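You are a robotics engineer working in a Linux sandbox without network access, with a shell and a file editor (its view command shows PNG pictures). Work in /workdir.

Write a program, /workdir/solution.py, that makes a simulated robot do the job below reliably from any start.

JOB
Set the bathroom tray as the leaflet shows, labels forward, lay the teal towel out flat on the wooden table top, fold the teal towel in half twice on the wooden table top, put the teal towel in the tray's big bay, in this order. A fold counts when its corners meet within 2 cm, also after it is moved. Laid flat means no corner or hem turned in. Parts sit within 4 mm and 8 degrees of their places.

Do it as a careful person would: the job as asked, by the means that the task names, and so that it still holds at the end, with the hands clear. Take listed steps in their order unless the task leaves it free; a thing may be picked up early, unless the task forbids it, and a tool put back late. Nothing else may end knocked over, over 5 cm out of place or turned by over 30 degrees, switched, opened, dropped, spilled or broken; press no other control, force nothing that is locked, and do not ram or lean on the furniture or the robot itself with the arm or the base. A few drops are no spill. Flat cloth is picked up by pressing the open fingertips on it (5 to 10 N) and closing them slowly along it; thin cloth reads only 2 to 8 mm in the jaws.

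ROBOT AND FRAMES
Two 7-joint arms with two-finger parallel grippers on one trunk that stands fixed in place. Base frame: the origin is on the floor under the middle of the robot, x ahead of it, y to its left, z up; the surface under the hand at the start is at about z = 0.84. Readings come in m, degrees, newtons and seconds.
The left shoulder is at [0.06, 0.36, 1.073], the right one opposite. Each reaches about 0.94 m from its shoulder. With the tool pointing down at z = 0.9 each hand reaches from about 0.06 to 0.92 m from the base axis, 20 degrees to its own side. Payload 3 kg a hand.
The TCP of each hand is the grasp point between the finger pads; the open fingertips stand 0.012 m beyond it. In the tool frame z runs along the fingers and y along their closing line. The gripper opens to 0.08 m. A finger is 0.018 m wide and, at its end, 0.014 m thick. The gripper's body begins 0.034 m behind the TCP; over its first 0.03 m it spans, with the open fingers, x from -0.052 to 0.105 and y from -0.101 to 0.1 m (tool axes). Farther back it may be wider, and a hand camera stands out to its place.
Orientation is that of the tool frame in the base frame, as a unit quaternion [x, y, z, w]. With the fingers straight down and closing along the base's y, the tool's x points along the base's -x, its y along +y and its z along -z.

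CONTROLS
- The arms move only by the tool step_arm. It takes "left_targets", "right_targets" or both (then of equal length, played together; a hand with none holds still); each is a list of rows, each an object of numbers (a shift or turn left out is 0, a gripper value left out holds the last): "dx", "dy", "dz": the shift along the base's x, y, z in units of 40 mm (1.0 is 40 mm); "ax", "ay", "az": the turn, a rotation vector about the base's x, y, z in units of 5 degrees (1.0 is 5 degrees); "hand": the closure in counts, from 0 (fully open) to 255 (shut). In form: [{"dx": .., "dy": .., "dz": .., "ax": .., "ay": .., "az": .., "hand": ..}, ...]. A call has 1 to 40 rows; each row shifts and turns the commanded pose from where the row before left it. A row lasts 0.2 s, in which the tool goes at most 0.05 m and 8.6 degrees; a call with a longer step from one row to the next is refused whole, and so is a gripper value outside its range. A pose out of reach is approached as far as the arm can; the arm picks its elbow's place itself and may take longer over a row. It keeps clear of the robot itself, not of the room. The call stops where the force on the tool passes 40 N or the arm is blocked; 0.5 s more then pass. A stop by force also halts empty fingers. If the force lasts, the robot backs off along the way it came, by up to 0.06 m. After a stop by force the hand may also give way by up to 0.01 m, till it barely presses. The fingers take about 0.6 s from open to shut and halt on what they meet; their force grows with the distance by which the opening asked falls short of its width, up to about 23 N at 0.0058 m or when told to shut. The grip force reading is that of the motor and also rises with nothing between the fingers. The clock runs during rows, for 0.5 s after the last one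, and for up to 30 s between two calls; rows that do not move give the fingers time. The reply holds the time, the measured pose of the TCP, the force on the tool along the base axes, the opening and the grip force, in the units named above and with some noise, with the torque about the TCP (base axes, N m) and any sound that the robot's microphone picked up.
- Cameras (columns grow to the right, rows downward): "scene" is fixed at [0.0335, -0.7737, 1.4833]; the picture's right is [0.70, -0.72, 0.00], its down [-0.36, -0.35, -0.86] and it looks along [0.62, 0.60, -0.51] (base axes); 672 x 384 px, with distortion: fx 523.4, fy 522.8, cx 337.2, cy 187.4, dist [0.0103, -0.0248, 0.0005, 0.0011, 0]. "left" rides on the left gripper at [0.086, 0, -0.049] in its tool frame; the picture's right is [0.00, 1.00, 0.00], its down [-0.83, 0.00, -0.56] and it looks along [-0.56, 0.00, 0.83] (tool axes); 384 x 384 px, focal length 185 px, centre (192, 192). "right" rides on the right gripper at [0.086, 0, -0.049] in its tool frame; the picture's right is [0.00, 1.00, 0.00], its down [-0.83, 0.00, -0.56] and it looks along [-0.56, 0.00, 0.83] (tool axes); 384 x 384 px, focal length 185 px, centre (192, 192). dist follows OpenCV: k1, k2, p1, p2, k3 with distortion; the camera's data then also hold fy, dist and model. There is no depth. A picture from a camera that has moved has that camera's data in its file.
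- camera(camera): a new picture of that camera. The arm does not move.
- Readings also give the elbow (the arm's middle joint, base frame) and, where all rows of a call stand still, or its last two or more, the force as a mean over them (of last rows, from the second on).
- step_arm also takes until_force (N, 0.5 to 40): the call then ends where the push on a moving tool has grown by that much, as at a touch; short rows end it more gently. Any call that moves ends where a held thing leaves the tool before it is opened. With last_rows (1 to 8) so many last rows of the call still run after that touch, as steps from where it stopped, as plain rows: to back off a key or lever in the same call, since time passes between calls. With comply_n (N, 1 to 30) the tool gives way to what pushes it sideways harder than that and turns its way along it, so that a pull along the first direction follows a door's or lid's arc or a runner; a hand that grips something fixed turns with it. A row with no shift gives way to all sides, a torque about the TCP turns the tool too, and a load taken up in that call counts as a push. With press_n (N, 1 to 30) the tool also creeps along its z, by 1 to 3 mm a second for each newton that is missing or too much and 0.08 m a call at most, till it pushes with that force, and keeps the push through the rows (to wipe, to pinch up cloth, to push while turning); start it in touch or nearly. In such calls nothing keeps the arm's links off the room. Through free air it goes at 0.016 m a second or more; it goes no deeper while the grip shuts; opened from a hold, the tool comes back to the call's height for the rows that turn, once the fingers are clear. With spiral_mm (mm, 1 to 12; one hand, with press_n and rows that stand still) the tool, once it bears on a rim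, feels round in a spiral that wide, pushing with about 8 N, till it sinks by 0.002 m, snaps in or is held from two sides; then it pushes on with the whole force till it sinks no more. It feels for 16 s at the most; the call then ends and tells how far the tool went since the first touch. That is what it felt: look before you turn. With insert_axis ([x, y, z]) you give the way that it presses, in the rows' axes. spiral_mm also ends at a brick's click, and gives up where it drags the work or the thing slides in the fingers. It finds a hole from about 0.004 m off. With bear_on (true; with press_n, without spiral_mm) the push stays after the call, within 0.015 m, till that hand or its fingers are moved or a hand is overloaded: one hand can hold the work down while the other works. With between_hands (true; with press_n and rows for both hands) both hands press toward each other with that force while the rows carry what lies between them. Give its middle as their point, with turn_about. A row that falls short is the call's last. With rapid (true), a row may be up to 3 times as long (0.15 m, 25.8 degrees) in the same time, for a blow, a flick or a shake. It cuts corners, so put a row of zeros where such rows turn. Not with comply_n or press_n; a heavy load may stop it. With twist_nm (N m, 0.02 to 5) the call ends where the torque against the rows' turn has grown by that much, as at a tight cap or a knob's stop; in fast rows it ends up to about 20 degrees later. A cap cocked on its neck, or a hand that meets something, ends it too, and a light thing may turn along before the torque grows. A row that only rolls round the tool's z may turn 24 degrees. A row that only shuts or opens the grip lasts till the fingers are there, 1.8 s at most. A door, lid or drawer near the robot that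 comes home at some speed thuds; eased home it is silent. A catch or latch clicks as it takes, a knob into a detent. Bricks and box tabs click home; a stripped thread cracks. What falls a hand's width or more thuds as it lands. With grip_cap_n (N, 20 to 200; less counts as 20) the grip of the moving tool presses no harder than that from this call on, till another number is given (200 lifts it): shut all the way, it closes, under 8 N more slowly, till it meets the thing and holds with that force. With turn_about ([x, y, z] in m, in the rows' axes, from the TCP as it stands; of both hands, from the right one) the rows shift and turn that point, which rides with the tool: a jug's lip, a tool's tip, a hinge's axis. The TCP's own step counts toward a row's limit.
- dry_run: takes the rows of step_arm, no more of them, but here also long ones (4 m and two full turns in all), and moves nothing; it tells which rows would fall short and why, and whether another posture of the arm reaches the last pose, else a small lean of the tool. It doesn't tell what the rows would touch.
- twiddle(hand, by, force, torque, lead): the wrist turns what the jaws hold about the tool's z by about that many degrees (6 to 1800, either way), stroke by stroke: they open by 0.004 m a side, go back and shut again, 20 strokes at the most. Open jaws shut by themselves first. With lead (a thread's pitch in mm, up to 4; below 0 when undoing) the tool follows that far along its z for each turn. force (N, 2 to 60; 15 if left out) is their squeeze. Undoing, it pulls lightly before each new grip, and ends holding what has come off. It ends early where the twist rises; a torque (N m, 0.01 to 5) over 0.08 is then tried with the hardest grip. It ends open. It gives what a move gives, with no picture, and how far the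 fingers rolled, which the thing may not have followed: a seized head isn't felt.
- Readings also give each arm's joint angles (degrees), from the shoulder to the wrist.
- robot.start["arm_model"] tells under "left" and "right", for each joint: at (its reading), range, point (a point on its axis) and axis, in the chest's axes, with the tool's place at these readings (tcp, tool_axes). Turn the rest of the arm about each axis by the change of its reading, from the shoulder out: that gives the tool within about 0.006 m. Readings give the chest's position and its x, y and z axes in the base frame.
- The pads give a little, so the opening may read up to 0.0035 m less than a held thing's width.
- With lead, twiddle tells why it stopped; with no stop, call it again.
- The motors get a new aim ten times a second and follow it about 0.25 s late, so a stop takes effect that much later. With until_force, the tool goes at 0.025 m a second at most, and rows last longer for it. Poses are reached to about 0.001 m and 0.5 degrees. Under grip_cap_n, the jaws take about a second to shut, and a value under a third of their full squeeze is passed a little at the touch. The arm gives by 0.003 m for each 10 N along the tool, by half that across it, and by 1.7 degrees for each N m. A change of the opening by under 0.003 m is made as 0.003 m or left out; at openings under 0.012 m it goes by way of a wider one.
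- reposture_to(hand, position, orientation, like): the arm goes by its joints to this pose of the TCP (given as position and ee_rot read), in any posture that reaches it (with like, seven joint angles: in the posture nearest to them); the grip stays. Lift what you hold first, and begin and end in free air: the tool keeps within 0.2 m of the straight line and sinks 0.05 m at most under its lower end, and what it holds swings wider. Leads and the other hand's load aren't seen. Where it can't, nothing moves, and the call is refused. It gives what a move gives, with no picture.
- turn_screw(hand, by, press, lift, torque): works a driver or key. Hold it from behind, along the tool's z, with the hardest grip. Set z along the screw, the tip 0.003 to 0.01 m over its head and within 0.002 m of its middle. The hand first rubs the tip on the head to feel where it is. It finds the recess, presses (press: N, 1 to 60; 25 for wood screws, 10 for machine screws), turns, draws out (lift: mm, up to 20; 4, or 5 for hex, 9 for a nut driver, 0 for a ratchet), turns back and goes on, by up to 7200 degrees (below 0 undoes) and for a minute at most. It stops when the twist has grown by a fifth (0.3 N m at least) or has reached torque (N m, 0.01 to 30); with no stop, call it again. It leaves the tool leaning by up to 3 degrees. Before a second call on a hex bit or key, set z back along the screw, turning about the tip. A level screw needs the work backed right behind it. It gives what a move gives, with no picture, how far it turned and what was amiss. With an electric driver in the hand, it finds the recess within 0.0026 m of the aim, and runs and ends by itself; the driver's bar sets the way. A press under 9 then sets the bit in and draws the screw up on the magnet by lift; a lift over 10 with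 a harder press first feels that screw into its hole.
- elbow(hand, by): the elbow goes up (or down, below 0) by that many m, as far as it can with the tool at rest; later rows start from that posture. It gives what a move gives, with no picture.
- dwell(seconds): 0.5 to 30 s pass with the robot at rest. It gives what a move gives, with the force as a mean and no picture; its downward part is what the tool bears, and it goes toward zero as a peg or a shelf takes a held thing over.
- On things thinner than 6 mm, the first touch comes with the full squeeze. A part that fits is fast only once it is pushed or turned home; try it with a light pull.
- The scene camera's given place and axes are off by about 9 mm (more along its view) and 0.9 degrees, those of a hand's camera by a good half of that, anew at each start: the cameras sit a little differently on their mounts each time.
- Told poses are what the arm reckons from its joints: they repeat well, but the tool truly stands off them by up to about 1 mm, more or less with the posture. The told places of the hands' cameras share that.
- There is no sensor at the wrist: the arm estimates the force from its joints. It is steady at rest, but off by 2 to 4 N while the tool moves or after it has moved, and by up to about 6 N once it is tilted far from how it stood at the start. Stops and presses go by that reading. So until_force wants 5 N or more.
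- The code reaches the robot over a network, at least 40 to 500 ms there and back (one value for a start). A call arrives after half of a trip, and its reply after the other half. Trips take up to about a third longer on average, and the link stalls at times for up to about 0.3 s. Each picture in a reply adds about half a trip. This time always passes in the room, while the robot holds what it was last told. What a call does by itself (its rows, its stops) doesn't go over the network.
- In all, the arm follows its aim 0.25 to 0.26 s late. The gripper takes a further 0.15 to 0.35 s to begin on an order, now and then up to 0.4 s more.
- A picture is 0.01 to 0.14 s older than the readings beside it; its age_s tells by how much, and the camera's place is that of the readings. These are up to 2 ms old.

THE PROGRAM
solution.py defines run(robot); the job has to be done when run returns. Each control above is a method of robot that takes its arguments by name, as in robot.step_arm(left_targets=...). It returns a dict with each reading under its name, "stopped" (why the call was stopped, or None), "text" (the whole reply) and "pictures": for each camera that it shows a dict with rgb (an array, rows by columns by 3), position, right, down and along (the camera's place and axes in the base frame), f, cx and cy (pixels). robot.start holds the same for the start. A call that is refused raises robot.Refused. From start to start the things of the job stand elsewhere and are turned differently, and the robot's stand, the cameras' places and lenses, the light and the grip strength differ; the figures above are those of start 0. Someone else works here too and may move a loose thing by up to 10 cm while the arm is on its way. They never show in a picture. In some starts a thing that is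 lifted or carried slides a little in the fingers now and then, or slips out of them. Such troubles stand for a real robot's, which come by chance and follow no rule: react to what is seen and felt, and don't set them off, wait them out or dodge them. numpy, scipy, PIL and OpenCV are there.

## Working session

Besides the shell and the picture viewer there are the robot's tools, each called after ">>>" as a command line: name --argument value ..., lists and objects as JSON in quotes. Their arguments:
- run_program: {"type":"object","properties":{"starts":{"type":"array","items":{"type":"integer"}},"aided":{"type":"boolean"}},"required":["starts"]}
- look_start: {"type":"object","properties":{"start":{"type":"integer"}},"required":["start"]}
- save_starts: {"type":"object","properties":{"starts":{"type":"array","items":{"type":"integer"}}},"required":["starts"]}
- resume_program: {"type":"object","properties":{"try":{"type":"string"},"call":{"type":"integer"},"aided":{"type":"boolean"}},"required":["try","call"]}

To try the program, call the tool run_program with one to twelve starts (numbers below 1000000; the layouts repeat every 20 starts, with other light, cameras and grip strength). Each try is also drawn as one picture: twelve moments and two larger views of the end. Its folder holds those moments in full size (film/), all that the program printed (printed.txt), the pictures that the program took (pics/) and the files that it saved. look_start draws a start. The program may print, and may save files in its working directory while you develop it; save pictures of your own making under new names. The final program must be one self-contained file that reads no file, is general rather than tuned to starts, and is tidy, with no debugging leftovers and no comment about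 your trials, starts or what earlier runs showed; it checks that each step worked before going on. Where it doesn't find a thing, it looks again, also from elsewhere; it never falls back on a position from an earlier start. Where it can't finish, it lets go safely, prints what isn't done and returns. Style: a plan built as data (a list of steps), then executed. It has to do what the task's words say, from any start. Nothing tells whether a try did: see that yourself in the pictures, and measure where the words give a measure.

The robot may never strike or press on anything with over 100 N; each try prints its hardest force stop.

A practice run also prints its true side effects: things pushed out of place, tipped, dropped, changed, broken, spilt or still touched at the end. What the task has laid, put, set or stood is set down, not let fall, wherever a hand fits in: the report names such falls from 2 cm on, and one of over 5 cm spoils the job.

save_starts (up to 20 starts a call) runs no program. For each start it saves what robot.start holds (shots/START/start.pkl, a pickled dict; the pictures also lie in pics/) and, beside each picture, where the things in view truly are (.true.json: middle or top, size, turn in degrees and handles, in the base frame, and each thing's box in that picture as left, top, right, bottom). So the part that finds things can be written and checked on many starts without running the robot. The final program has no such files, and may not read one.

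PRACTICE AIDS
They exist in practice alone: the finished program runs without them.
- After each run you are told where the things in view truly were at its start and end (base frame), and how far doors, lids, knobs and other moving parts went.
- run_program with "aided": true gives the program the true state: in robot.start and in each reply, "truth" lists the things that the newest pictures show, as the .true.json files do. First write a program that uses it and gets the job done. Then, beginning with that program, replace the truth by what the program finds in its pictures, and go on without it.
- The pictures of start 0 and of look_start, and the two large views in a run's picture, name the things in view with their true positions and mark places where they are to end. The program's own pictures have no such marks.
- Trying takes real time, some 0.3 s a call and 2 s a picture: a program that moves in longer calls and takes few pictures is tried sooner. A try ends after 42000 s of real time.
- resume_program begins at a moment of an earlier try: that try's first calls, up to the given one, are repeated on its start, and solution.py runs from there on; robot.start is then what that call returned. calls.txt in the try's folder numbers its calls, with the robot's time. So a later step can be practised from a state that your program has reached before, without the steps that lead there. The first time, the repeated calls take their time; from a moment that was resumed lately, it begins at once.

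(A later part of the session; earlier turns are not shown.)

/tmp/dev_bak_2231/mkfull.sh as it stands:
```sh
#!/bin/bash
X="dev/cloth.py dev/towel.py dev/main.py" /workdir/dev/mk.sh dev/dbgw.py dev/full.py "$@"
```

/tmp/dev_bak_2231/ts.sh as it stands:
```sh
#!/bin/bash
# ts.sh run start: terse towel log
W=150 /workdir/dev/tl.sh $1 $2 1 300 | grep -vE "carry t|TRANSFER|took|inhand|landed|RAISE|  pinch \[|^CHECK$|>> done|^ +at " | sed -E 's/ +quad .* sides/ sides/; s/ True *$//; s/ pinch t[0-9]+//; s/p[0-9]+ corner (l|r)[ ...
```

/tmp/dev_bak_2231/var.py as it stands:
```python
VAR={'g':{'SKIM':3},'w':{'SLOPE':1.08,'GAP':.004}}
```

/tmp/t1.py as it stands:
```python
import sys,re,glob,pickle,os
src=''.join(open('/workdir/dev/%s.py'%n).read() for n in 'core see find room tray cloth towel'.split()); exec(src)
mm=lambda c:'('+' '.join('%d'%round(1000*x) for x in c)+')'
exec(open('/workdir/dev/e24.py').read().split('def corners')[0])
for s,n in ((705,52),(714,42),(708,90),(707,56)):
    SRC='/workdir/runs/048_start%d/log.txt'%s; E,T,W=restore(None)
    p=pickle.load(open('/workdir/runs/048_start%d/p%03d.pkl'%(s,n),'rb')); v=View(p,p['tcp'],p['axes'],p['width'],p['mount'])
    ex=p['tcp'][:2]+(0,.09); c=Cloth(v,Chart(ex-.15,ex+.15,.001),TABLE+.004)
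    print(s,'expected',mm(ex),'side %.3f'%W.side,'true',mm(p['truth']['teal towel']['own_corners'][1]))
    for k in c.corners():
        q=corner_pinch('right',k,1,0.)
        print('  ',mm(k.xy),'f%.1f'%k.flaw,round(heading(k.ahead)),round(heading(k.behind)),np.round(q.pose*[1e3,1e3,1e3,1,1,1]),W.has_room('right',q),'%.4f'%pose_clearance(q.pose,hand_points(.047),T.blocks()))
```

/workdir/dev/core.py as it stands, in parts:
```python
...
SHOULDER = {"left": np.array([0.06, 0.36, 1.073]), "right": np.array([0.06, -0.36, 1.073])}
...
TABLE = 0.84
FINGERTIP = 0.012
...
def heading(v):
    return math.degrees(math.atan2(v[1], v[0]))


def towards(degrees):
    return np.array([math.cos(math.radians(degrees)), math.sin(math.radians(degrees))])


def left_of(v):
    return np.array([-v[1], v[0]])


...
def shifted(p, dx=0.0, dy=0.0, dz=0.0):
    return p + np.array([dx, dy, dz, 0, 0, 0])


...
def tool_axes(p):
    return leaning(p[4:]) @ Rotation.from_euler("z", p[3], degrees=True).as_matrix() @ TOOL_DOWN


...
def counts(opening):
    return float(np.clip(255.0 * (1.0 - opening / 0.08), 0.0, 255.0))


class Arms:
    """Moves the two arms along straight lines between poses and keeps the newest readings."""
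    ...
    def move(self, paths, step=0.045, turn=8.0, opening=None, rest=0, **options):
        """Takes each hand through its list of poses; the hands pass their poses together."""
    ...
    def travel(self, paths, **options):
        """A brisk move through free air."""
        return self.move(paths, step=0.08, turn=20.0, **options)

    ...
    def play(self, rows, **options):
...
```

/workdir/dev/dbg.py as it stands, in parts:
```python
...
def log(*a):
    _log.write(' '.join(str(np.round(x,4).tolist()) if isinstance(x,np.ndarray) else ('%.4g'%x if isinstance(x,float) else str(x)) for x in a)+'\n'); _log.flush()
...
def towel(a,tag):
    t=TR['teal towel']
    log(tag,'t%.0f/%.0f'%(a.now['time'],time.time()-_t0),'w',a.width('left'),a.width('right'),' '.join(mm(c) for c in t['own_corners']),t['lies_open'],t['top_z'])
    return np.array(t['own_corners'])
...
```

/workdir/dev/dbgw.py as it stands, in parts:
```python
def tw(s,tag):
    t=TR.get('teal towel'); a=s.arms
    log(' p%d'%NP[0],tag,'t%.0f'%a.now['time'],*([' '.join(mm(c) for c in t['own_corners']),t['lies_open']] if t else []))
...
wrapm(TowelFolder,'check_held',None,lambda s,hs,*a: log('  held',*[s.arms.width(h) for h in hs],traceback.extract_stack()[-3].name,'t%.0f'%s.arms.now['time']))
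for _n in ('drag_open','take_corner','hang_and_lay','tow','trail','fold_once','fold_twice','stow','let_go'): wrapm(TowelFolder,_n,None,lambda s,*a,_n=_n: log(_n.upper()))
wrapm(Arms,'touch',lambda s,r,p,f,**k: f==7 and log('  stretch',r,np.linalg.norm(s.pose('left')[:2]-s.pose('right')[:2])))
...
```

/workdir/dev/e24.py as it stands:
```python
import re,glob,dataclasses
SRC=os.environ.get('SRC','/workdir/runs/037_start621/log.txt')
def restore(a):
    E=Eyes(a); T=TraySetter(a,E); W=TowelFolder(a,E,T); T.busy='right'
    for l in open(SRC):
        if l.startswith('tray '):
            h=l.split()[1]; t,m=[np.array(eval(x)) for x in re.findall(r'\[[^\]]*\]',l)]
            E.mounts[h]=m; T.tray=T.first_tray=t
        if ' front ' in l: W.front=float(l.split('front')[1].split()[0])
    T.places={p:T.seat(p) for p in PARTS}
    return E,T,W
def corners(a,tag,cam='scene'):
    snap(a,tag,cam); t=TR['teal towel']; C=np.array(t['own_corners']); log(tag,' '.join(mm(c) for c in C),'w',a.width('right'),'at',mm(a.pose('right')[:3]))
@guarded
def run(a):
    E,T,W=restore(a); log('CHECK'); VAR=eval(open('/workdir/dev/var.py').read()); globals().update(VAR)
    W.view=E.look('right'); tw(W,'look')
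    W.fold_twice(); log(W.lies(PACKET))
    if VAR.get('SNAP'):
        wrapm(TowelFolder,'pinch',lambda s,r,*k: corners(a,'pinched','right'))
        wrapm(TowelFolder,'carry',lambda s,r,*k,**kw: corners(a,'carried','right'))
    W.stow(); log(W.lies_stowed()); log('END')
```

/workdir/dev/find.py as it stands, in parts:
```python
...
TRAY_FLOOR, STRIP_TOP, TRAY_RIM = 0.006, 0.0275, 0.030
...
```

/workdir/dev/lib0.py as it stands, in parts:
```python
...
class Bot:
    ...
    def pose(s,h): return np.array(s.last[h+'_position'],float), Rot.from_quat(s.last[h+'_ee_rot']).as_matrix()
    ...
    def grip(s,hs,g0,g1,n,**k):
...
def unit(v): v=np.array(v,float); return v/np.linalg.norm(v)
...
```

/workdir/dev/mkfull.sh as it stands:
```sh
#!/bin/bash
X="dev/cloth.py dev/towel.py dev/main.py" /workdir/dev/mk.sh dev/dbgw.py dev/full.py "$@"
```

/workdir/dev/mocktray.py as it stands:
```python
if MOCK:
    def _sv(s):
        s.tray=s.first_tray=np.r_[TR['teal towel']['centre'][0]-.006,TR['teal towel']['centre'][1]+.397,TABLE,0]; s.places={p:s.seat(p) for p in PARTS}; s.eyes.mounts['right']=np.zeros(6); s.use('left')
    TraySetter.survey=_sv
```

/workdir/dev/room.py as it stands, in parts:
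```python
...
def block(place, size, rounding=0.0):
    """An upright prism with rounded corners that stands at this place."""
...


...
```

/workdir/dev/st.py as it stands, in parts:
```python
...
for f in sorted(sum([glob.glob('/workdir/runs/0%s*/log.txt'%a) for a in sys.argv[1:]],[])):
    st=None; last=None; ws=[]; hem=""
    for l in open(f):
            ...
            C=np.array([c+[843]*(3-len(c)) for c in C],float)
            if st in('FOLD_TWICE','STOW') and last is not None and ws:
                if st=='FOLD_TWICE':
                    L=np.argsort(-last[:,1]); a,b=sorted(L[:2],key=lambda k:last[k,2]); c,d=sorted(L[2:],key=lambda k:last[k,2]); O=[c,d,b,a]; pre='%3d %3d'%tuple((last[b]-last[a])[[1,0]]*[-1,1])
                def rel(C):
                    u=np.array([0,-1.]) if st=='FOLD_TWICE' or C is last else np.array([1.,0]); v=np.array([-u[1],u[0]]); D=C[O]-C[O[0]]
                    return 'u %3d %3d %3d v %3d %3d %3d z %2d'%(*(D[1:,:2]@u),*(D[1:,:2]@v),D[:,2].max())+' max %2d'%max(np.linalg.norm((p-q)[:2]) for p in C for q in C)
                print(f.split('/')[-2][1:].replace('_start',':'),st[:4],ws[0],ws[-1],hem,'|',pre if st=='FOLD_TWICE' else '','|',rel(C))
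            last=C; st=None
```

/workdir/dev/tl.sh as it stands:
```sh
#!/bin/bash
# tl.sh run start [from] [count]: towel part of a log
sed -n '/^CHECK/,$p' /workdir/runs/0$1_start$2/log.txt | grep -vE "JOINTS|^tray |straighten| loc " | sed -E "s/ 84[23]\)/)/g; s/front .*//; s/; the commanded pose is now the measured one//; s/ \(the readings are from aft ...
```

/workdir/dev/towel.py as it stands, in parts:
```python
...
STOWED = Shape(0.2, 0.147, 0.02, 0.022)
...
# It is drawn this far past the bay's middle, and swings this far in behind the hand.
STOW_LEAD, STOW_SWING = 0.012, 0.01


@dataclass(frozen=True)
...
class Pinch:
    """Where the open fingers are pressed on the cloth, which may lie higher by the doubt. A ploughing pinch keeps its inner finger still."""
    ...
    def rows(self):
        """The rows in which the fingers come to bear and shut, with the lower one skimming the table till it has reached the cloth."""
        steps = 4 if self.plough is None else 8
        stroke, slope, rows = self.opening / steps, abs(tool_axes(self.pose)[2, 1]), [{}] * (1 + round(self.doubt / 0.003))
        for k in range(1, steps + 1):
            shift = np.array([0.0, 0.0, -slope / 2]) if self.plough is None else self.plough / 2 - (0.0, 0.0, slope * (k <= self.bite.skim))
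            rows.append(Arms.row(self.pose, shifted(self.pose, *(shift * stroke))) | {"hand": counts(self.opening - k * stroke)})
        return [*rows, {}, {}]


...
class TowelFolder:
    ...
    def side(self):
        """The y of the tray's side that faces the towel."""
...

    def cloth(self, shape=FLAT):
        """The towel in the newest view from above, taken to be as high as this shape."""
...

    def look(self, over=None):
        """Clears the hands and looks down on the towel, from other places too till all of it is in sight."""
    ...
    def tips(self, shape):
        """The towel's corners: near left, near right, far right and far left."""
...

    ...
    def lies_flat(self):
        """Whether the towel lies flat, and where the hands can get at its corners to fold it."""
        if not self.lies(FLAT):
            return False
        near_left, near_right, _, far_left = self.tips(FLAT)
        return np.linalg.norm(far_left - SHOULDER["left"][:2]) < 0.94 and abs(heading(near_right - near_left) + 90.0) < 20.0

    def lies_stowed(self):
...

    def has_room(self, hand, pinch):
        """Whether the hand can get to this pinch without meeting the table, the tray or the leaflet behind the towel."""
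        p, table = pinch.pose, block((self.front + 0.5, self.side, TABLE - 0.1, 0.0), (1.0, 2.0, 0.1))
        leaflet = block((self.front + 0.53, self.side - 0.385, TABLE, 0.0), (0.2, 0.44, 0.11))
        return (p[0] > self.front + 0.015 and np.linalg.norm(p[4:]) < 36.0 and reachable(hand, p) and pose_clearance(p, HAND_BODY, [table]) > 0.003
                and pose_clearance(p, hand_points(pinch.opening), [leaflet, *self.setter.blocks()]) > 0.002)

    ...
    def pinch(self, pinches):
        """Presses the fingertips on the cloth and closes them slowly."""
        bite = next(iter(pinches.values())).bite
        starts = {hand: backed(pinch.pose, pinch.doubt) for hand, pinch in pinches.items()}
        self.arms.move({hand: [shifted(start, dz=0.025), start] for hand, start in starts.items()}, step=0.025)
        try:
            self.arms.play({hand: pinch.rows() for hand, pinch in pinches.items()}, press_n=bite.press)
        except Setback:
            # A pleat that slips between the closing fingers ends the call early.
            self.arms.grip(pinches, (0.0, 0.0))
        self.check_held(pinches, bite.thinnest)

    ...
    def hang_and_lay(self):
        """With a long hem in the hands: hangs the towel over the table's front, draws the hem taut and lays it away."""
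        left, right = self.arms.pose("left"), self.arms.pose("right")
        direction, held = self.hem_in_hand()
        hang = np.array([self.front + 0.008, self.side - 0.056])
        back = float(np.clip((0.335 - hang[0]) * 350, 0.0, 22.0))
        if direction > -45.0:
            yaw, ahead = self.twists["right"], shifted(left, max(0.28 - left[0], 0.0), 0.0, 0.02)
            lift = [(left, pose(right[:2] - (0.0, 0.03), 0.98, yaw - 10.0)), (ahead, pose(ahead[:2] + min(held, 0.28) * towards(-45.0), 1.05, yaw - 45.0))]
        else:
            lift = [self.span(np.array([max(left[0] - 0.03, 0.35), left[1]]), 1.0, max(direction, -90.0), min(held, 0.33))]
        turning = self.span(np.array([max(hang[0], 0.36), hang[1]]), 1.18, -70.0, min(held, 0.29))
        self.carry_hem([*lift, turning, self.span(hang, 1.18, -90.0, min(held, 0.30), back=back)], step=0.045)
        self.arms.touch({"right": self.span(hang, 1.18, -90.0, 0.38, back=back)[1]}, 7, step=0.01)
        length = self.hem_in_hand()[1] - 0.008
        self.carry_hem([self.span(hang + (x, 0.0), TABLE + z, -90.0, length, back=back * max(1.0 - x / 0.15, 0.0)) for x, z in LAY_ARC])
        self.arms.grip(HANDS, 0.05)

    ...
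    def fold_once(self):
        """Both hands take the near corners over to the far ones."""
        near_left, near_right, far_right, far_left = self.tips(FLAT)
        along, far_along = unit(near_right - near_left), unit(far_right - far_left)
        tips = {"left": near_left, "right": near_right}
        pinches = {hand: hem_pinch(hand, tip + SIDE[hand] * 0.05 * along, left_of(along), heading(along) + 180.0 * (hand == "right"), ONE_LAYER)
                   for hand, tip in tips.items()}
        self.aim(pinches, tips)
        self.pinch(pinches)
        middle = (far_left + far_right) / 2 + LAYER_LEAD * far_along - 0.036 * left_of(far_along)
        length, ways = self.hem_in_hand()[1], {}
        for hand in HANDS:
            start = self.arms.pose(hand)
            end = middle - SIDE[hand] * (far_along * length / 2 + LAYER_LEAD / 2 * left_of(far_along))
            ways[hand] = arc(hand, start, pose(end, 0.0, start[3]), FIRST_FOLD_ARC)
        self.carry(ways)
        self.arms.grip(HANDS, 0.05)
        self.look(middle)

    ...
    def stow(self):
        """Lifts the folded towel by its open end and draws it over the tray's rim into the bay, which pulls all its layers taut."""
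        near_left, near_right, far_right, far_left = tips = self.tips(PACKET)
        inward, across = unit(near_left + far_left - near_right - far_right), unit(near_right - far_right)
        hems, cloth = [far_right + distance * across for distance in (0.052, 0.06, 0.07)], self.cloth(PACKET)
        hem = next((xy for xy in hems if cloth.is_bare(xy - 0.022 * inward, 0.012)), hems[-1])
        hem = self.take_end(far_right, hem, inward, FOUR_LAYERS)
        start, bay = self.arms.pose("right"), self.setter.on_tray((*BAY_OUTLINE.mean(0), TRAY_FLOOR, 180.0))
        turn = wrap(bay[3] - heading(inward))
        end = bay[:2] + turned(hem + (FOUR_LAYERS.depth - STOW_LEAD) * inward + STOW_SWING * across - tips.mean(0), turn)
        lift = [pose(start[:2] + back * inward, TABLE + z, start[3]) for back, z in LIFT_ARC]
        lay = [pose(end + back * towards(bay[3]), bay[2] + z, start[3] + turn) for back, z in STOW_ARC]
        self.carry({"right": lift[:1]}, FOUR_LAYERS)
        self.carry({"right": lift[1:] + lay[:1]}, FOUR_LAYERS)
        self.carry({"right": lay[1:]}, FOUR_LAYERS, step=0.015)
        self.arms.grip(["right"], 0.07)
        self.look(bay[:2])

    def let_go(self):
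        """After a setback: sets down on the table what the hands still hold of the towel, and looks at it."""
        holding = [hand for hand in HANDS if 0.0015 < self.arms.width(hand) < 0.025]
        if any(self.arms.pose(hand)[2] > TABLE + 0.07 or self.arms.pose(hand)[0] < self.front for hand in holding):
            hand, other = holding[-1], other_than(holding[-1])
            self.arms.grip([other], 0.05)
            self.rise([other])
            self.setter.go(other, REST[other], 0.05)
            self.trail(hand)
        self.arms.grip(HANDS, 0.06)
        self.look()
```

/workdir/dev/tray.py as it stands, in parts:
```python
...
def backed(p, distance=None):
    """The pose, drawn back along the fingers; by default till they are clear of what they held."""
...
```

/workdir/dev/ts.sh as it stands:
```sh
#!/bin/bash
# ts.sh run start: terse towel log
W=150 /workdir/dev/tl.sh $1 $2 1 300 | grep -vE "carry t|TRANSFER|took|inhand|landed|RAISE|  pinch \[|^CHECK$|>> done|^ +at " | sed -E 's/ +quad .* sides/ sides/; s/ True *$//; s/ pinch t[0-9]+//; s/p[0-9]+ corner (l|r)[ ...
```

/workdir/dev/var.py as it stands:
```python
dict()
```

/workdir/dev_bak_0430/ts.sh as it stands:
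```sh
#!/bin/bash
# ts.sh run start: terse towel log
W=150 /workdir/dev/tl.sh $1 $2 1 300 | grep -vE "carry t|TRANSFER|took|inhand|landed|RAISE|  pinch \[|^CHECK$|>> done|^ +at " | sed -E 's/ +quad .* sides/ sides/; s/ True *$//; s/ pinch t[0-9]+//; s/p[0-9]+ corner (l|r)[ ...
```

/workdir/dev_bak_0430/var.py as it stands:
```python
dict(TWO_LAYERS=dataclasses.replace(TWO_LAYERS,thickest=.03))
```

```bash
cd /workdir; python3 - <<'EOF'
p='dev/towel.py'; s=open(p).read()
s=s.replace("[{}] * (1 + round(self.doubt / 0.003))","[{}] * (1 + round(self.doubt / 0.002))")
s=s.replace('''    def has_room(self, hand, pinch):
        """Whether the hand can get to this pinch without meeting the table, the tray or the leaflet behind the towel."""
        p, table = pinch.pose, block(''','''    def off_tray(self, pinch):
        """The pose of the pinch, shifted if its fingers would graze the tray's side."""
        across, closing, _ = np.abs(tool_axes(pinch.pose)[1])
        over = pinch.pose[1] + closing * (pinch.opening / 2 + 0.024) + across * 0.011 - self.side
        return shifted(pinch.pose, dy=-over) if 0.0 < over < 0.02 else pinch.pose

    def has_room(self, hand, pinch):
        """Whether the hand can get to this pinch without meeting the table, the tray or the leaflet behind the towel."""
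        p, table = self.off_tray(pinch), block(''')
s=s.replace("starts = {hand: backed(pinch.pose, pinch.doubt) for","starts = {hand: backed(self.off_tray(pinch), pinch.doubt) for")
s=s.replace('''        return np.linalg.norm(far_left - SHOULDER["left"][:2]) < 0.94 and abs(heading(near_right - near_left) + 90.0) < 20.0
''','''        return (np.linalg.norm(far_left - SHOULDER["left"][:2]) < 0.94 and far_left[1] < self.side - 0.025
                and abs(heading(near_right - near_left) + 90.0) < 20.0)
''')
s=s.replace("hang = np.array([self.front + 0.008, self.side - 0.056])","hang = np.array([self.front + 0.008, self.side - 0.058])")
s=s.replace("LAYER_LEAD * far_along - 0.036 * left_of(far_along)","LAYER_LEAD * far_along - 0.034 * left_of(far_along)")
s=s.replace('''        self.look(bay[:2])

    def let_go''','''        self.look(bay[:2])

    def smooth(self):
        """Skims the shut fingertips over the stowed towel toward its corners, so that the pleat from the pinch goes out."""
        near_left, _, _, far_left = self.tips(STOWED)
        along, way = unit(far_left - near_left), []
        for inset in SMOOTH_INSETS:
            end = pose(far_left - 0.014 * along - inset * left_of(along), TABLE + TRAY_FLOOR + SMOOTH_HEIGHT + FINGERTIP, heading(along) + 90.0)
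            start = shifted(end, *(-0.11 * along))
            if self.has_room("right", Pinch(start, 0.0)) and self.has_room("right", Pinch(end, 0.0)):
                way += [shifted(start, dz=0.03), start, end, shifted(end, dz=0.03)]
        if way:
            self.arms.travel({"right": shifted(way[0], dz=0.1)}, opening=0.0, rest=1)
            self.arms.move({"right": way[0]})
            self.arms.move({"right": way[1:]}, step=0.012)
            self.look(self.cloth(STOWED).middle)

    def let_go''')
s=s.replace('''STOW_LEAD, STOW_SWING = 0.012, 0.01
''','''STOW_LEAD, STOW_SWING = 0.012, 0.01
SMOOTH_HEIGHT, SMOOTH_INSETS = 0.021, (0.05, 0.016)
''')
open(p,'w').write(s)
EOF
python3 /tmp/t1.py | head -4; grep -n "" runs/048_start714/calls.txt | tail -22 | cut -c1-150
```

```text
705 expected (594 -129) side -0.088 true (546 -137 843)
   (444 -131) f0.6 -90 7 [ 457. -157.  855.  -90.    0.    0.] False 0.0200
   (613 -279) f0.6 100 -180 [ 594. -252.  855.  -80.    0.    0.] True 0.0200
   (550 -107) f1.0 -161 -59 [ 530. -128.  855.   19.    0.    0.] True 0.0010
209:209 368.8 s camera
210:210 370.1 s step_arm
211:211 372.9 s step_arm
212:212 376.9 s step_arm
213:213 378.5 s step_arm
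214:214 379.9 s step_arm
215:215 381.3 s step_arm
216:216 381.4 s camera
217:217 384.0 s step_arm
218:218 384.1 s camera
219:219 385.4 s step_arm
220:220 388.6 s step_arm
221:221 389.8 s step_arm
222:222 395.2 s step_arm
223:223 400.8 s step_arm
224:224 402.2 s step_arm
225:225 403.6 s step_arm
226:226 405.4 s step_arm
227:227 405.5 s camera
228:228 408.1 s reposture_to
229:229 410.8 s step_arm
230:230 412.9 s reposture_to
```

```bash
cd /workdir; python3 - <<'EOF'
p='dev/towel.py'; s=open(p).read()
s=s.replace('''        self.look(bay[:2])

    def smooth''','''        self.look(bay[:2])
        if self.lies_stowed():
            self.smooth()

    def smooth''')
open(p,'w').write(s)
p='dev/dbgw.py'; s=open(p).read()
s=s.replace("'stow','let_go')","'stow','smooth','let_go')")
open(p,'w').write(s)
p='dev/st.py'; s=open(p).read()
s=s.replace("if st in('FOLD_TWICE','STOW') and last is not None and ws:","if st=='SMOOTH': ws=['','']\n            if st in('FOLD_TWICE','STOW','SMOOTH') and last is not None and ws:")
s=s.replace("                def rel(C):","                elif st=='STOW' and 'O' not in dir(): O=list(np.argsort(last[:,2]))\n                def rel(C):").replace("st=='FOLD_TWICE' or C is last else","st=='FOLD_TWICE' else")
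s=s.replace("    st=None; last=None;","    globals().pop('O',0); st=None; last=None;")
open(p,'w').write(s)
EOF
cat > dev/e30.py <<'EOF'
import os; os.environ['SRC']='/workdir/runs/048_start714/log.txt'
exec(open('/workdir/dev/e24.py').read().split('@guarded')[0])
@guarded
def run(a):
    E,T,W=restore(a); log('CHECK'); VAR=eval(open('/workdir/dev/var.py').read()); globals().update(VAR)
    W.view=E.look('right'); tw(W,'look')
    W.stow(); log(W.lies_stowed())
    for h in VAR.get('MORE',()):
        globals()['SMOOTH_HEIGHT']=h; W.smooth()
    log('END')
EOF
echo "dict(MORE=(0.019,))" > dev/var.py
dev/mkfull.sh dev/mocktray.py; python3 dev/mock.py 7 | tail -3; tail -8 /tmp/m_start7/log.txt | cut -c1-150; dev/mkfull.sh dev/e30.py
```

```text
2201 solution.py
mock ok, sim time 112
 p14 look t94 (641 -348 843) (567 -422 843) (389 -402 843) (569 -599 843) 0.35
    quad (455 -17) (455 -155) (655 -155) (655 -17) sides (138 201 138 201) bow 1 area 277 True front 0.369 side -0.190
SMOOTH
 p15 look t110 (641 -348 843) (567 -422 843) (389 -402 843) (569 -599 843) 0.35
    quad (455 -16) (455 -155) (655 -155) (656 -16) sides (140 201 139 201) bow 1 area 280 True front 0.369 side -0.190
>> done: put the towel in the bay
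>> the job is done
END real 5
2207 solution.py
```

>>> resume_program --try "048_start714" --call 216 --aided true

```text
start 714: the program ran to its end; ended at 438 s after 26 calls; force stops 0; side effects: none; picture: runs/049_start714/film.png
truly, at the start (base frame, m): shampoo refill middle [0.45, -0.059, 0.888], turned 149.0 degrees; shower gel refill middle [0.54, 0.145, 0.894], turned -111.0 degrees; body lotion refill middle [0.54, 0.062, 0.894], turned -70.0 degrees; tooth mug middle [0.45, 0.11, 0.887], turned -90.0 degrees; china soap dish middle [0.455, 0.018, 0.856], turned -10.0 degrees; lemon soap middle [0.356, 0.013, 0.856], turned 164.0 degrees; mug cover middle [0.36, -0.082, 0.848], turned -153.0 degrees; teal towel middle [0.461, -0.287, 0.86], its own corners [[0.541, -0.198, 0.843], [0.467, -0.272, 0.843], [0.289, -0.252, 0.843], [0.469, -0.449, 0.843]], 35% lying open; wooden table top top [0.695, -0.3, 0.84], turned -90.0 degrees; tray's big bay top [0.455, 0.064, 0.846], turned -90.0 degrees; small cream tub middle [0.422, 0.601, 0.902], turned -90.0 degrees; yellow t-shirt middle [0.418, 0.407, 0.89], its own corners (two of the hem, then the upper outer ends) [[0.41, 0.487, 0.858], [0.421, 0.415, 0.857], [0.32, 0.358, 0.857], [0.494, 0.462, 0.857]], the middle of its top edge [0.394, 0.32, 0.864], 20% lying open; small blue tub middle [0.409, 0.411, 0.894], turned -90.0 degrees; face towel middle [0.72, 0.38, 1.039], its own corners [[0.852, 0.314, 1.037], [0.851, 0.319, 1.042], [0.59, 0.32, 1.043], [0.591, 0.316, 1.037]], 52% lying open; laundry scale pan middle [0.72, 0.38, 1.035], slid to 0.0003 (shut 0.0, open 0.03); bathroom tray leaflet middle [0.795, -0.425, 0.973], turned -90.0 degrees
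truly, at the end (base frame, m): shampoo refill middle [0.577, 0.206, 0.894], turned -86.0 degrees; shower gel refill middle [0.534, 0.205, 0.894], turned -85.0 degrees; body lotion refill middle [0.492, 0.203, 0.894], turned -88.0 degrees; tooth mug middle [0.439, 0.202, 0.887], turned -43.0 degrees; china soap dish middle [0.364, 0.199, 0.872], turned 92.0 degrees; lemon soap middle [0.363, 0.202, 0.883], turned 92.0 degrees; mug cover middle [0.439, 0.201, 0.923], turned -120.0 degrees; teal towel middle [0.568, 0.051, 0.871], its own corners [[0.646, 0.074, 0.859], [0.64, 0.079, 0.871], [0.665, 0.06, 0.877], [0.655, 0.068, 0.865]], 20% lying open; wooden table top top [0.695, -0.3, 0.84], turned -90.0 degrees; tray's big bay top [0.472, 0.059, 0.846], turned -88.0 degrees; stud press lever middle [0.806, 0.06, 1.162], turned to -0.0 degrees (shut 0.0, open 38.0); yellow t-shirt middle [0.418, 0.407, 0.89], its own corners (two of the hem, then the upper outer ends) [[0.41, 0.487, 0.858], [0.421, 0.415, 0.857], [0.32, 0.358, 0.857], [0.494, 0.462, 0.857]], the middle of its top edge [0.394, 0.32, 0.864], 20% lying open; wooden bathroom tray middle [0.471, 0.104, 0.855], turned -88.0 degrees; small cream tub middle [0.422, 0.601, 0.902], turned -90.0 degrees; small blue tub middle [0.409, 0.411, 0.894], turned -90.0 degrees; press stud middle [0.73, 0.075, 0.842], turned 90.0 degrees
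truly, parts that move: laundry scale pan slides from 0 (shut) to 30 (open) mm: 0.3 at the start, 0.1 to 0.3 on the way, 0.1 at the end; stud press lever turns from 0 (shut) to 38 (open) degrees: -0 at the start, -0 to -0 on the way, -0 at the end; stud press ram slides from 0 (shut) to 46 (open) mm: -0 at the start, -0 to -0 on the way, -0 at the end; spray bottle trigger turns from 0 (shut) to 20 (open) degrees: -0 at the start, -0 to -0 on the way, -0 at the end
```

```bash
cd /workdir; dev/ts.sh 49 714 | cut -c1-600; python3 dev/st.py 49
```

```text
 p1 look t381 (598 -487 849) (594 -480) (597 -475 865) (595 -491 854) 0.27
STOW p2 tip (0 0) true(0 -2)| p2 hem (546 -486) shift -2| held 0.0138| p3 look t405 (555 127 852) (541 127 849) (524 130 868) (556 127 857) 0.27| sides (150 201 145 217) bow 4 area 311
SMOOTH p4 look t421 (579 114 852) (565 116 849) (567 115 867) (580 113 858) 0.27| sides (152 200 151 219) bow 4 area 314|True
SMOOTH p5 look t437 (646 74 859) (640 79 871) (665 60 877) (655 68 865) 0.2| sides (147 193 140 148) bow 24 area 261
END
49:714 STOW 0.0138 0.0123 -2 |  | u  14  15 -17 v   0   0   3 z 19 max 32
49:714 SMOO    |  | u  14  15   2 v  -2  -3  -1 z 18 max 15
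49:714 SMOO    |  | u   6  15  25 v  -5 -11 -19 z  6 max 31
```

```bash
cd /workdir; echo "dict(SMOOTH_HEIGHT=0.029,MORE=(0.026,0.0235))" > dev/var.py
```

```text
(no output)
```

>>> resume_program --try "048_start714" --call 216 --aided true

```text
start 714: the program ran to its end; ended at 455 s after 33 calls; force stops 0; side effects: none; picture: runs/050_start714/film.png
truly, at the start (base frame, m): shampoo refill middle [0.45, -0.059, 0.888], turned 149.0 degrees; shower gel refill middle [0.54, 0.145, 0.894], turned -111.0 degrees; body lotion refill middle [0.54, 0.062, 0.894], turned -70.0 degrees; tooth mug middle [0.45, 0.11, 0.887], turned -90.0 degrees; china soap dish middle [0.455, 0.018, 0.856], turned -10.0 degrees; lemon soap middle [0.356, 0.013, 0.856], turned 164.0 degrees; mug cover middle [0.36, -0.082, 0.848], turned -153.0 degrees; teal towel middle [0.461, -0.287, 0.86], its own corners [[0.541, -0.198, 0.843], [0.467, -0.272, 0.843], [0.289, -0.252, 0.843], [0.469, -0.449, 0.843]], 35% lying open; wooden table top top [0.695, -0.3, 0.84], turned -90.0 degrees; tray's big bay top [0.455, 0.064, 0.846], turned -90.0 degrees; small cream tub middle [0.422, 0.601, 0.902], turned -90.0 degrees; yellow t-shirt middle [0.418, 0.407, 0.89], its own corners (two of the hem, then the upper outer ends) [[0.41, 0.487, 0.858], [0.421, 0.415, 0.857], [0.32, 0.358, 0.857], [0.494, 0.462, 0.857]], the middle of its top edge [0.394, 0.32, 0.864], 20% lying open; small blue tub middle [0.409, 0.411, 0.894], turned -90.0 degrees; face towel middle [0.72, 0.38, 1.039], its own corners [[0.852, 0.314, 1.037], [0.851, 0.319, 1.042], [0.59, 0.32, 1.043], [0.591, 0.316, 1.037]], 52% lying open; laundry scale pan middle [0.72, 0.38, 1.035], slid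 to 0.0003 (shut 0.0, open 0.03); bathroom tray leaflet middle [0.795, -0.425, 0.973], turned -90.0 degrees
truly, at the end (base frame, m): shampoo refill middle [0.565, 0.208, 0.894], turned -88.0 degrees; shower gel refill middle [0.523, 0.208, 0.894], turned -87.0 degrees; body lotion refill middle [0.48, 0.208, 0.894], turned -90.0 degrees; tooth mug middle [0.427, 0.209, 0.887], turned -45.0 degrees; china soap dish middle [0.352, 0.208, 0.872], turned 90.0 degrees; lemon soap middle [0.352, 0.211, 0.883], turned 90.0 degrees; mug cover middle [0.427, 0.208, 0.923], turned -122.0 degrees; teal towel middle [0.472, 0.067, 0.857], its own corners [[0.586, 0.116, 0.852], [0.575, 0.117, 0.849], [0.572, 0.119, 0.868], [0.586, 0.115, 0.858]], 27% lying open; wooden table top top [0.695, -0.3, 0.84], turned -90.0 degrees; tray's big bay top [0.455, 0.064, 0.846], turned -90.0 degrees; yellow t-shirt middle [0.418, 0.407, 0.89], its own corners (two of the hem, then the upper outer ends) [[0.41, 0.487, 0.858], [0.421, 0.415, 0.857], [0.32, 0.358, 0.857], [0.494, 0.462, 0.857]], the middle of its top edge [0.394, 0.32, 0.864], 20% lying open; stud press lever middle [0.806, 0.06, 1.162], turned to -0.0 degrees (shut 0.0, open 38.0); small cream tub middle [0.422, 0.601, 0.902], turned -90.0 degrees; wooden bathroom tray middle [0.455, 0.11, 0.855], turned -90.0 degrees; small blue tub middle [0.409, 0.411, 0.894], turned -90.0 degrees; press stud middle [0.73, 0.075, 0.842], turned 90.0 degrees
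truly, parts that move: laundry scale pan slides from 0 (shut) to 30 (open) mm: 0.3 at the start, 0.1 to 0.3 on the way, 0.1 at the end; stud press lever turns from 0 (shut) to 38 (open) degrees: -0 at the start, -0 to -0 on the way, -0 at the end
```

```bash
cd /workdir; dev/ts.sh 50 714 | cut -c1-600; python3 dev/st.py 50
```

```text
 p1 look t381 (598 -487 849) (594 -480) (597 -475 865) (595 -491 854) 0.27
STOW p2 tip (0 0) true(-1 -2)| p2 hem (546 -486) shift -2| held 0.014| p3 look t405 (556 126 852) (543 126 849) (523 129 868) (557 126 857) 0.27| sides (151 200 147 217) bow 4 area 311
SMOOTH p4 look t422 (556 126 851) (543 126 849) (526 130 868) (557 126 857) 0.27| sides (150 201 150 217) bow 4 area 311|True
SMOOTH p5 look t438 (556 126 852) (543 126 849) (532 129 868) (557 126 857) 0.27| sides (152 200 151 216) bow 4 area 311
SMOOTH p6 look t454 (586 116 852) (575 117 849) (572 119 868) (586 115 858) 0.27| sides (153 202 153 215) bow 4 area 314
END
50:714 STOW 0.014 0.0125 -2 |  | u  13  14 -20 v   0   0   3 z 19 max 34
50:714 SMOO    |  | u  13  14 -17 v   0   0   4 z 19 max 31
50:714 SMOO    |  | u  13  14 -11 v   0   0   3 z 19 max 25
50:714 SMOO    |  | u  11  11  -3 v  -1  -2   2 z 19 max 14
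```

```bash
cd /workdir; python3 - <<'EOF'
p='dev/towel.py'; s=open(p).read()
a=s.index("    def smooth"); b=s.index("    def let_go")
s=s[:a]+'''    def smooth(self):
        """Gives the stowed towel's top layer a light, short pull toward its corner, which takes out what is left of the pinch's pleat."""
        near_left, _, _, far_left = self.tips(STOWED)
        along = unit(far_left - near_left)
        start = pose(far_left - 0.046 * along - 0.022 * left_of(along), TABLE + TRAY_FLOOR + SMOOTH_HEIGHT + FINGERTIP, heading(along) + 90.0)
        end = shifted(start, *(SMOOTH_PULL * along))
        if self.has_room("right", Pinch(start, 0.0)) and self.has_room("right", Pinch(end, 0.0)):
            self.arms.travel({"right": [shifted(start, dz=0.14), shifted(start, dz=0.04)]}, opening=0.0, rest=1)
            self.arms.move({"right": start}, step=0.01)
            self.arms.move({"right": end}, step=0.004)
            self.look(self.cloth(STOWED).middle)

'''+s[b:]
s=s.replace("SMOOTH_HEIGHT, SMOOTH_INSETS = 0.021, (0.05, 0.016)","SMOOTH_HEIGHT, SMOOTH_PULL = 0.02, 0.018")
open(p,'w').write(s)
EOF
echo "dict(MORE=(0.02,))" > dev/var.py; dev/mkfull.sh dev/e30.py
```

```text
2204 solution.py
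```

>>> resume_program --try "048_start714" --call 216 --aided true

```text
start 714: the program ran to its end; ended at 424 s after 24 calls; force stops 0; side effects: none; picture: runs/051_start714/film.png
truly, at the start (base frame, m): shampoo refill middle [0.45, -0.059, 0.888], turned 149.0 degrees; shower gel refill middle [0.54, 0.145, 0.894], turned -111.0 degrees; body lotion refill middle [0.54, 0.062, 0.894], turned -70.0 degrees; tooth mug middle [0.45, 0.11, 0.887], turned -90.0 degrees; china soap dish middle [0.455, 0.018, 0.856], turned -10.0 degrees; lemon soap middle [0.356, 0.013, 0.856], turned 164.0 degrees; mug cover middle [0.36, -0.082, 0.848], turned -153.0 degrees; teal towel middle [0.461, -0.287, 0.86], its own corners [[0.541, -0.198, 0.843], [0.467, -0.272, 0.843], [0.289, -0.252, 0.843], [0.469, -0.449, 0.843]], 35% lying open; wooden table top top [0.695, -0.3, 0.84], turned -90.0 degrees; tray's big bay top [0.455, 0.064, 0.846], turned -90.0 degrees; small cream tub middle [0.422, 0.601, 0.902], turned -90.0 degrees; yellow t-shirt middle [0.418, 0.407, 0.89], its own corners (two of the hem, then the upper outer ends) [[0.41, 0.487, 0.858], [0.421, 0.415, 0.857], [0.32, 0.358, 0.857], [0.494, 0.462, 0.857]], the middle of its top edge [0.394, 0.32, 0.864], 20% lying open; small blue tub middle [0.409, 0.411, 0.894], turned -90.0 degrees; face towel middle [0.72, 0.38, 1.039], its own corners [[0.852, 0.314, 1.037], [0.851, 0.319, 1.042], [0.59, 0.32, 1.043], [0.591, 0.316, 1.037]], 52% lying open; laundry scale pan middle [0.72, 0.38, 1.035], slid to 0.0003 (shut 0.0, open 0.03); bathroom tray leaflet middle [0.795, -0.425, 0.973], turned -90.0 degrees
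truly, at the end (base frame, m): shampoo refill middle [0.565, 0.208, 0.894], turned -88.0 degrees; shower gel refill middle [0.523, 0.208, 0.894], turned -87.0 degrees; body lotion refill middle [0.48, 0.208, 0.894], turned -90.0 degrees; tooth mug middle [0.427, 0.209, 0.887], turned -45.0 degrees; china soap dish middle [0.352, 0.208, 0.872], turned 90.0 degrees; lemon soap middle [0.352, 0.211, 0.883], turned 90.0 degrees; mug cover middle [0.427, 0.208, 0.923], turned -122.0 degrees; teal towel middle [0.467, 0.065, 0.857], its own corners [[0.583, 0.117, 0.853], [0.571, 0.118, 0.849], [0.559, 0.124, 0.866], [0.585, 0.116, 0.858]], 27% lying open; wooden table top top [0.695, -0.3, 0.84], turned -90.0 degrees; tray's big bay top [0.455, 0.064, 0.846], turned -90.0 degrees; stud press lever middle [0.806, 0.06, 1.162], turned to -0.0 degrees (shut 0.0, open 38.0); yellow t-shirt middle [0.418, 0.407, 0.89], its own corners (two of the hem, then the upper outer ends) [[0.41, 0.487, 0.858], [0.421, 0.415, 0.857], [0.32, 0.358, 0.857], [0.494, 0.462, 0.857]], the middle of its top edge [0.394, 0.32, 0.864], 20% lying open; small cream tub middle [0.422, 0.601, 0.902], turned -90.0 degrees; wooden bathroom tray middle [0.455, 0.11, 0.855], turned -90.0 degrees; small blue tub middle [0.409, 0.411, 0.894], turned -90.0 degrees; press stud middle [0.73, 0.075, 0.842], turned 90.0 degrees
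truly, parts that move: laundry scale pan slides from 0 (shut) to 30 (open) mm: 0.3 at the start, 0.1 to 0.3 on the way, 0.1 at the end; stud press lever turns from 0 (shut) to 38 (open) degrees: -0 at the start, -0 to -0 on the way, -0 at the end
```

```bash
cd /workdir; dev/ts.sh 51 714 | cut -c1-600; python3 dev/st.py 51
```

```text
 p1 look t381 (598 -487 849) (594 -480) (597 -475 865) (595 -491 854) 0.27
STOW p2 tip (0 0) true(-1 -2)| p2 hem (546 -486) shift -2| held 0.014| p3 look t405 (552 127 853) (540 126 849) (522 130 869) (554 126 858) 0.26| sides (151 200 147 215) bow 3 area 311
SMOOTH p4 look t415 (568 123 853) (556 122 849) (541 128 866) (570 122 858) 0.27| sides (152 203 148 219) bow 7 area 314|True
SMOOTH p5 look t424 (583 117 853) (571 118 849) (559 124 866) (585 116 858) 0.27| sides (152 202 151 222) bow 4 area 316
END
51:714 STOW 0.014 0.0125 -2 |  | u  12  14 -18 v   1   0   4 z 20 max 32
51:714 SMOO    |  | u  12  14 -15 v   1   0   6 z 17 max 29
51:714 SMOO    |  | u  12  14 -12 v  -1  -2   6 z 17 max 27
```

```bash
cd /workdir; python3 dev/tv.py 0.13 4 51:714:3,4,5 50:714:5; python3 - <<'EOF'
import cv2,numpy as np
im=cv2.imread('/workdir/v/a.png'); g=im.astype(float); g=np.clip((g-np.array([110,130,0]))*2.2,0,255); cv2.imwrite('/workdir/v/a.png',np.vstack([im[:300],np.uint8(g)[:300]]))
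EOF
```

```text
(no output)
```

View /workdir/v/a.png

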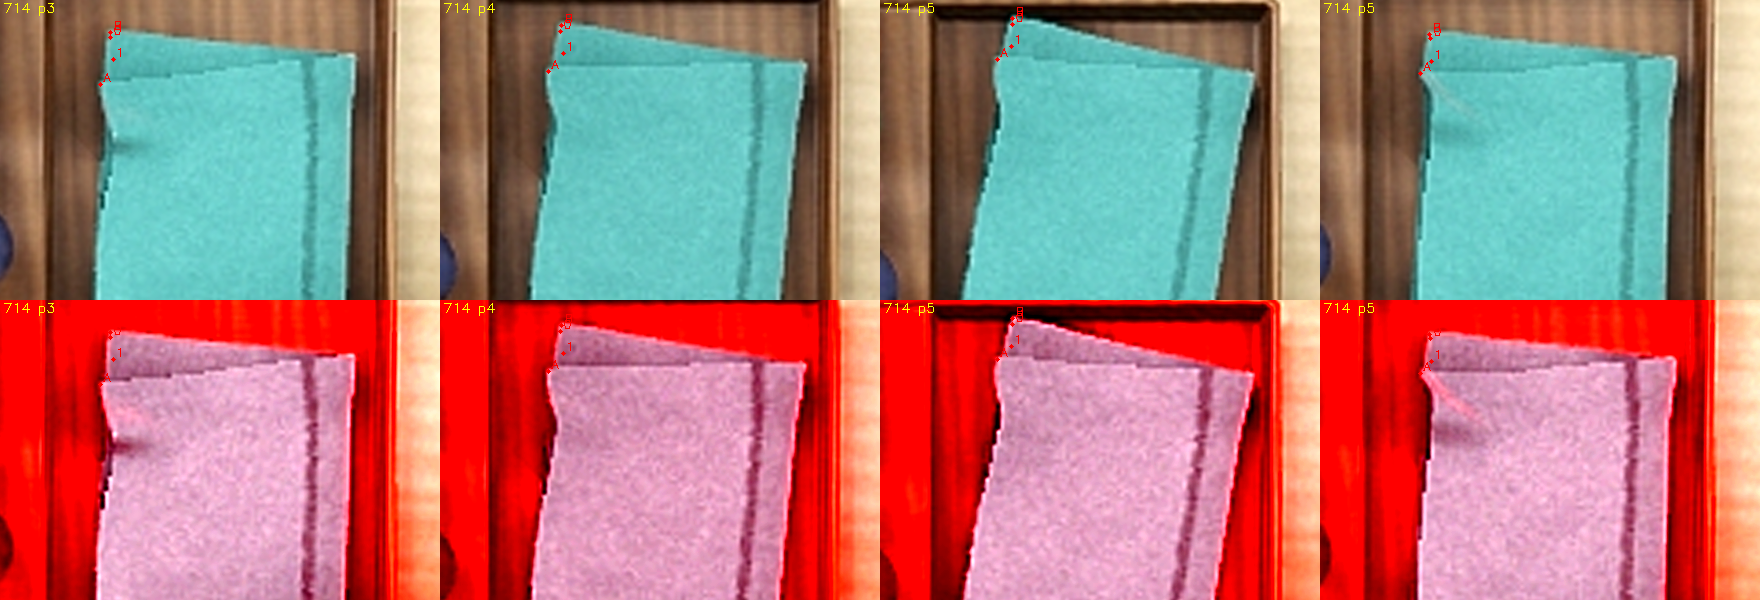

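```bash
cd /workdir; python3 - <<'EOF'
p='dev/towel.py'; s=open(p).read()
s=s.replace('''        self.arms.grip(["right"], 0.07)
        self.look(bay[:2])
        if self.lies_stowed():
            self.smooth()
''','''        self.release(-towards(bay[3]))
        self.look(bay[:2])

    def release(self, outward):
        """Opens the right hand toward the hem that it holds, so that the inner finger does not brush the top layer back."""
        here = self.arms.pose("right")
        row = Arms.row(here, shifted(here, *(RELEASE[0] * outward), RELEASE[1]))
        self.arms.play({"right": [row | {"hand": counts(opening)} for opening in RELEASE[2]]})
''')
s=s.replace("SMOOTH_HEIGHT, SMOOTH_PULL = 0.02, 0.018","SMOOTH_HEIGHT, SMOOTH_PULL = 0.02, 0.018\nRELEASE = (0.005, 0.001, (0.025, 0.035, 0.045, 0.05, 0.05, 0.05))")
open(p,'w').write(s)
EOF
echo "dict()" > dev/var.py; dev/mkfull.sh dev/mocktray.py; python3 dev/mock.py 7 | tail -1; dev/mkfull.sh dev/e30.py
```

```text
2203 solution.py
mock ok, sim time 98
2209 solution.py
```

>>> resume_program --try "048_start714" --call 216 --aided true

```text
start 714: the program ran to its end; ended at 406 s after 12 calls; force stops 0; side effects: none; picture: runs/052_start714/film.png
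truly, at the start (base frame, m): shampoo refill middle [0.45, -0.059, 0.888], turned 149.0 degrees; shower gel refill middle [0.54, 0.145, 0.894], turned -111.0 degrees; body lotion refill middle [0.54, 0.062, 0.894], turned -70.0 degrees; tooth mug middle [0.45, 0.11, 0.887], turned -90.0 degrees; china soap dish middle [0.455, 0.018, 0.856], turned -10.0 degrees; lemon soap middle [0.356, 0.013, 0.856], turned 164.0 degrees; mug cover middle [0.36, -0.082, 0.848], turned -153.0 degrees; teal towel middle [0.461, -0.287, 0.86], its own corners [[0.541, -0.198, 0.843], [0.467, -0.272, 0.843], [0.289, -0.252, 0.843], [0.469, -0.449, 0.843]], 35% lying open; wooden table top top [0.695, -0.3, 0.84], turned -90.0 degrees; tray's big bay top [0.455, 0.064, 0.846], turned -90.0 degrees; small cream tub middle [0.422, 0.601, 0.902], turned -90.0 degrees; yellow t-shirt middle [0.418, 0.407, 0.89], its own corners (two of the hem, then the upper outer ends) [[0.41, 0.487, 0.858], [0.421, 0.415, 0.857], [0.32, 0.358, 0.857], [0.494, 0.462, 0.857]], the middle of its top edge [0.394, 0.32, 0.864], 20% lying open; small blue tub middle [0.409, 0.411, 0.894], turned -90.0 degrees; face towel middle [0.72, 0.38, 1.039], its own corners [[0.852, 0.314, 1.037], [0.851, 0.319, 1.042], [0.59, 0.32, 1.043], [0.591, 0.316, 1.037]], 52% lying open; laundry scale pan middle [0.72, 0.38, 1.035], slid to 0.0003 (shut 0.0, open 0.03); bathroom tray leaflet middle [0.795, -0.425, 0.973], turned -90.0 degrees
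truly, at the end (base frame, m): shampoo refill middle [0.565, 0.208, 0.894], turned -88.0 degrees; shower gel refill middle [0.523, 0.208, 0.894], turned -87.0 degrees; body lotion refill middle [0.48, 0.208, 0.894], turned -90.0 degrees; tooth mug middle [0.427, 0.209, 0.887], turned -45.0 degrees; china soap dish middle [0.352, 0.208, 0.872], turned 90.0 degrees; lemon soap middle [0.352, 0.211, 0.883], turned 90.0 degrees; mug cover middle [0.427, 0.208, 0.923], turned -122.0 degrees; teal towel middle [0.459, 0.064, 0.857], its own corners [[0.568, 0.124, 0.852], [0.555, 0.124, 0.849], [0.552, 0.125, 0.867], [0.571, 0.122, 0.857]], 26% lying open; wooden table top top [0.695, -0.3, 0.84], turned -90.0 degrees; tray's big bay top [0.455, 0.064, 0.846], turned -90.0 degrees; stud press lever middle [0.806, 0.06, 1.162], turned to -0.0 degrees (shut 0.0, open 38.0); yellow t-shirt middle [0.418, 0.407, 0.89], its own corners (two of the hem, then the upper outer ends) [[0.41, 0.487, 0.858], [0.421, 0.415, 0.857], [0.32, 0.358, 0.857], [0.494, 0.462, 0.857]], the middle of its top edge [0.394, 0.32, 0.864], 20% lying open; small cream tub middle [0.422, 0.601, 0.902], turned -90.0 degrees; wooden bathroom tray middle [0.455, 0.11, 0.855], turned -90.0 degrees; small blue tub middle [0.409, 0.411, 0.894], turned -90.0 degrees; press stud middle [0.73, 0.075, 0.842], turned 90.0 degrees
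truly, parts that move: laundry scale pan slides from 0 (shut) to 30 (open) mm: 0.3 at the start, 0.1 to 0.3 on the way, 0.1 at the end; stud press lever turns from 0 (shut) to 38 (open) degrees: -0 at the start, -0 to -0 on the way, -0 at the end
```

```bash
cd /workdir; dev/ts.sh 52 714 | cut -c1-600; python3 dev/st.py 52
```

```text
 p1 look t381 (598 -487 849) (594 -480) (597 -475 865) (595 -491 854) 0.27
STOW p2 tip (0 0) true(-1 -2)| p2 hem (546 -486) shift -1| held 0.0139| p3 look t406 (568 124 852) (555 124 849) (552 125 867) (571 122 857) 0.26| sides (150 202 144 214) bow 3 area 308|True
END
52:714 STOW 0.0139 0.0123 -1 |  | u  13  16  -3 v   0  -2   1 z 18 max 19
```

```bash
cd /workdir; python3 - <<'EOF'
p='dev/towel.py'; s=open(p).read()
a=s.index("    def smooth"); b=s.index("    def let_go")
s=s[:a]+'''    def smooth(self):
        """Draws the stowed towel back a little under the shut fingertips, so that the bay's floor pulls its lowest layer straight."""
        near_left, near_right, far_right, far_left = self.tips(STOWED)
        along = unit(far_left + far_right - near_left - near_right)
        start = pose(0.6 * near_left + 0.4 * near_right + 0.055 * along, TABLE + TRAY_FLOOR + SMOOTH_HEIGHT + FINGERTIP, heading(along) + 90.0)
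        end = shifted(start, *(-SMOOTH_PULL * along))
        if self.has_room("right", Pinch(start, 0.0)) and self.has_room("right", Pinch(end, 0.0)):
            self.arms.travel({"right": [shifted(start, dz=0.14), shifted(start, dz=0.04)]}, opening=0.0, rest=1)
            self.arms.move({"right": start}, step=0.01)
            self.arms.move({"right": end}, step=0.004)
            self.look(self.cloth(STOWED).middle)

'''+s[b:]
s=s.replace("SMOOTH_HEIGHT, SMOOTH_PULL = 0.02, 0.018","SMOOTH_HEIGHT, SMOOTH_PULL = 0.018, 0.018")
open(p,'w').write(s)
EOF
echo "dict(MORE=(0.018,),RELEASE=(0.006,0.0,(0.025,0.035,0.045,0.05,0.05,0.05)))" > dev/var.py; dev/mkfull.sh dev/e30.py
```

```text
2209 solution.py
```

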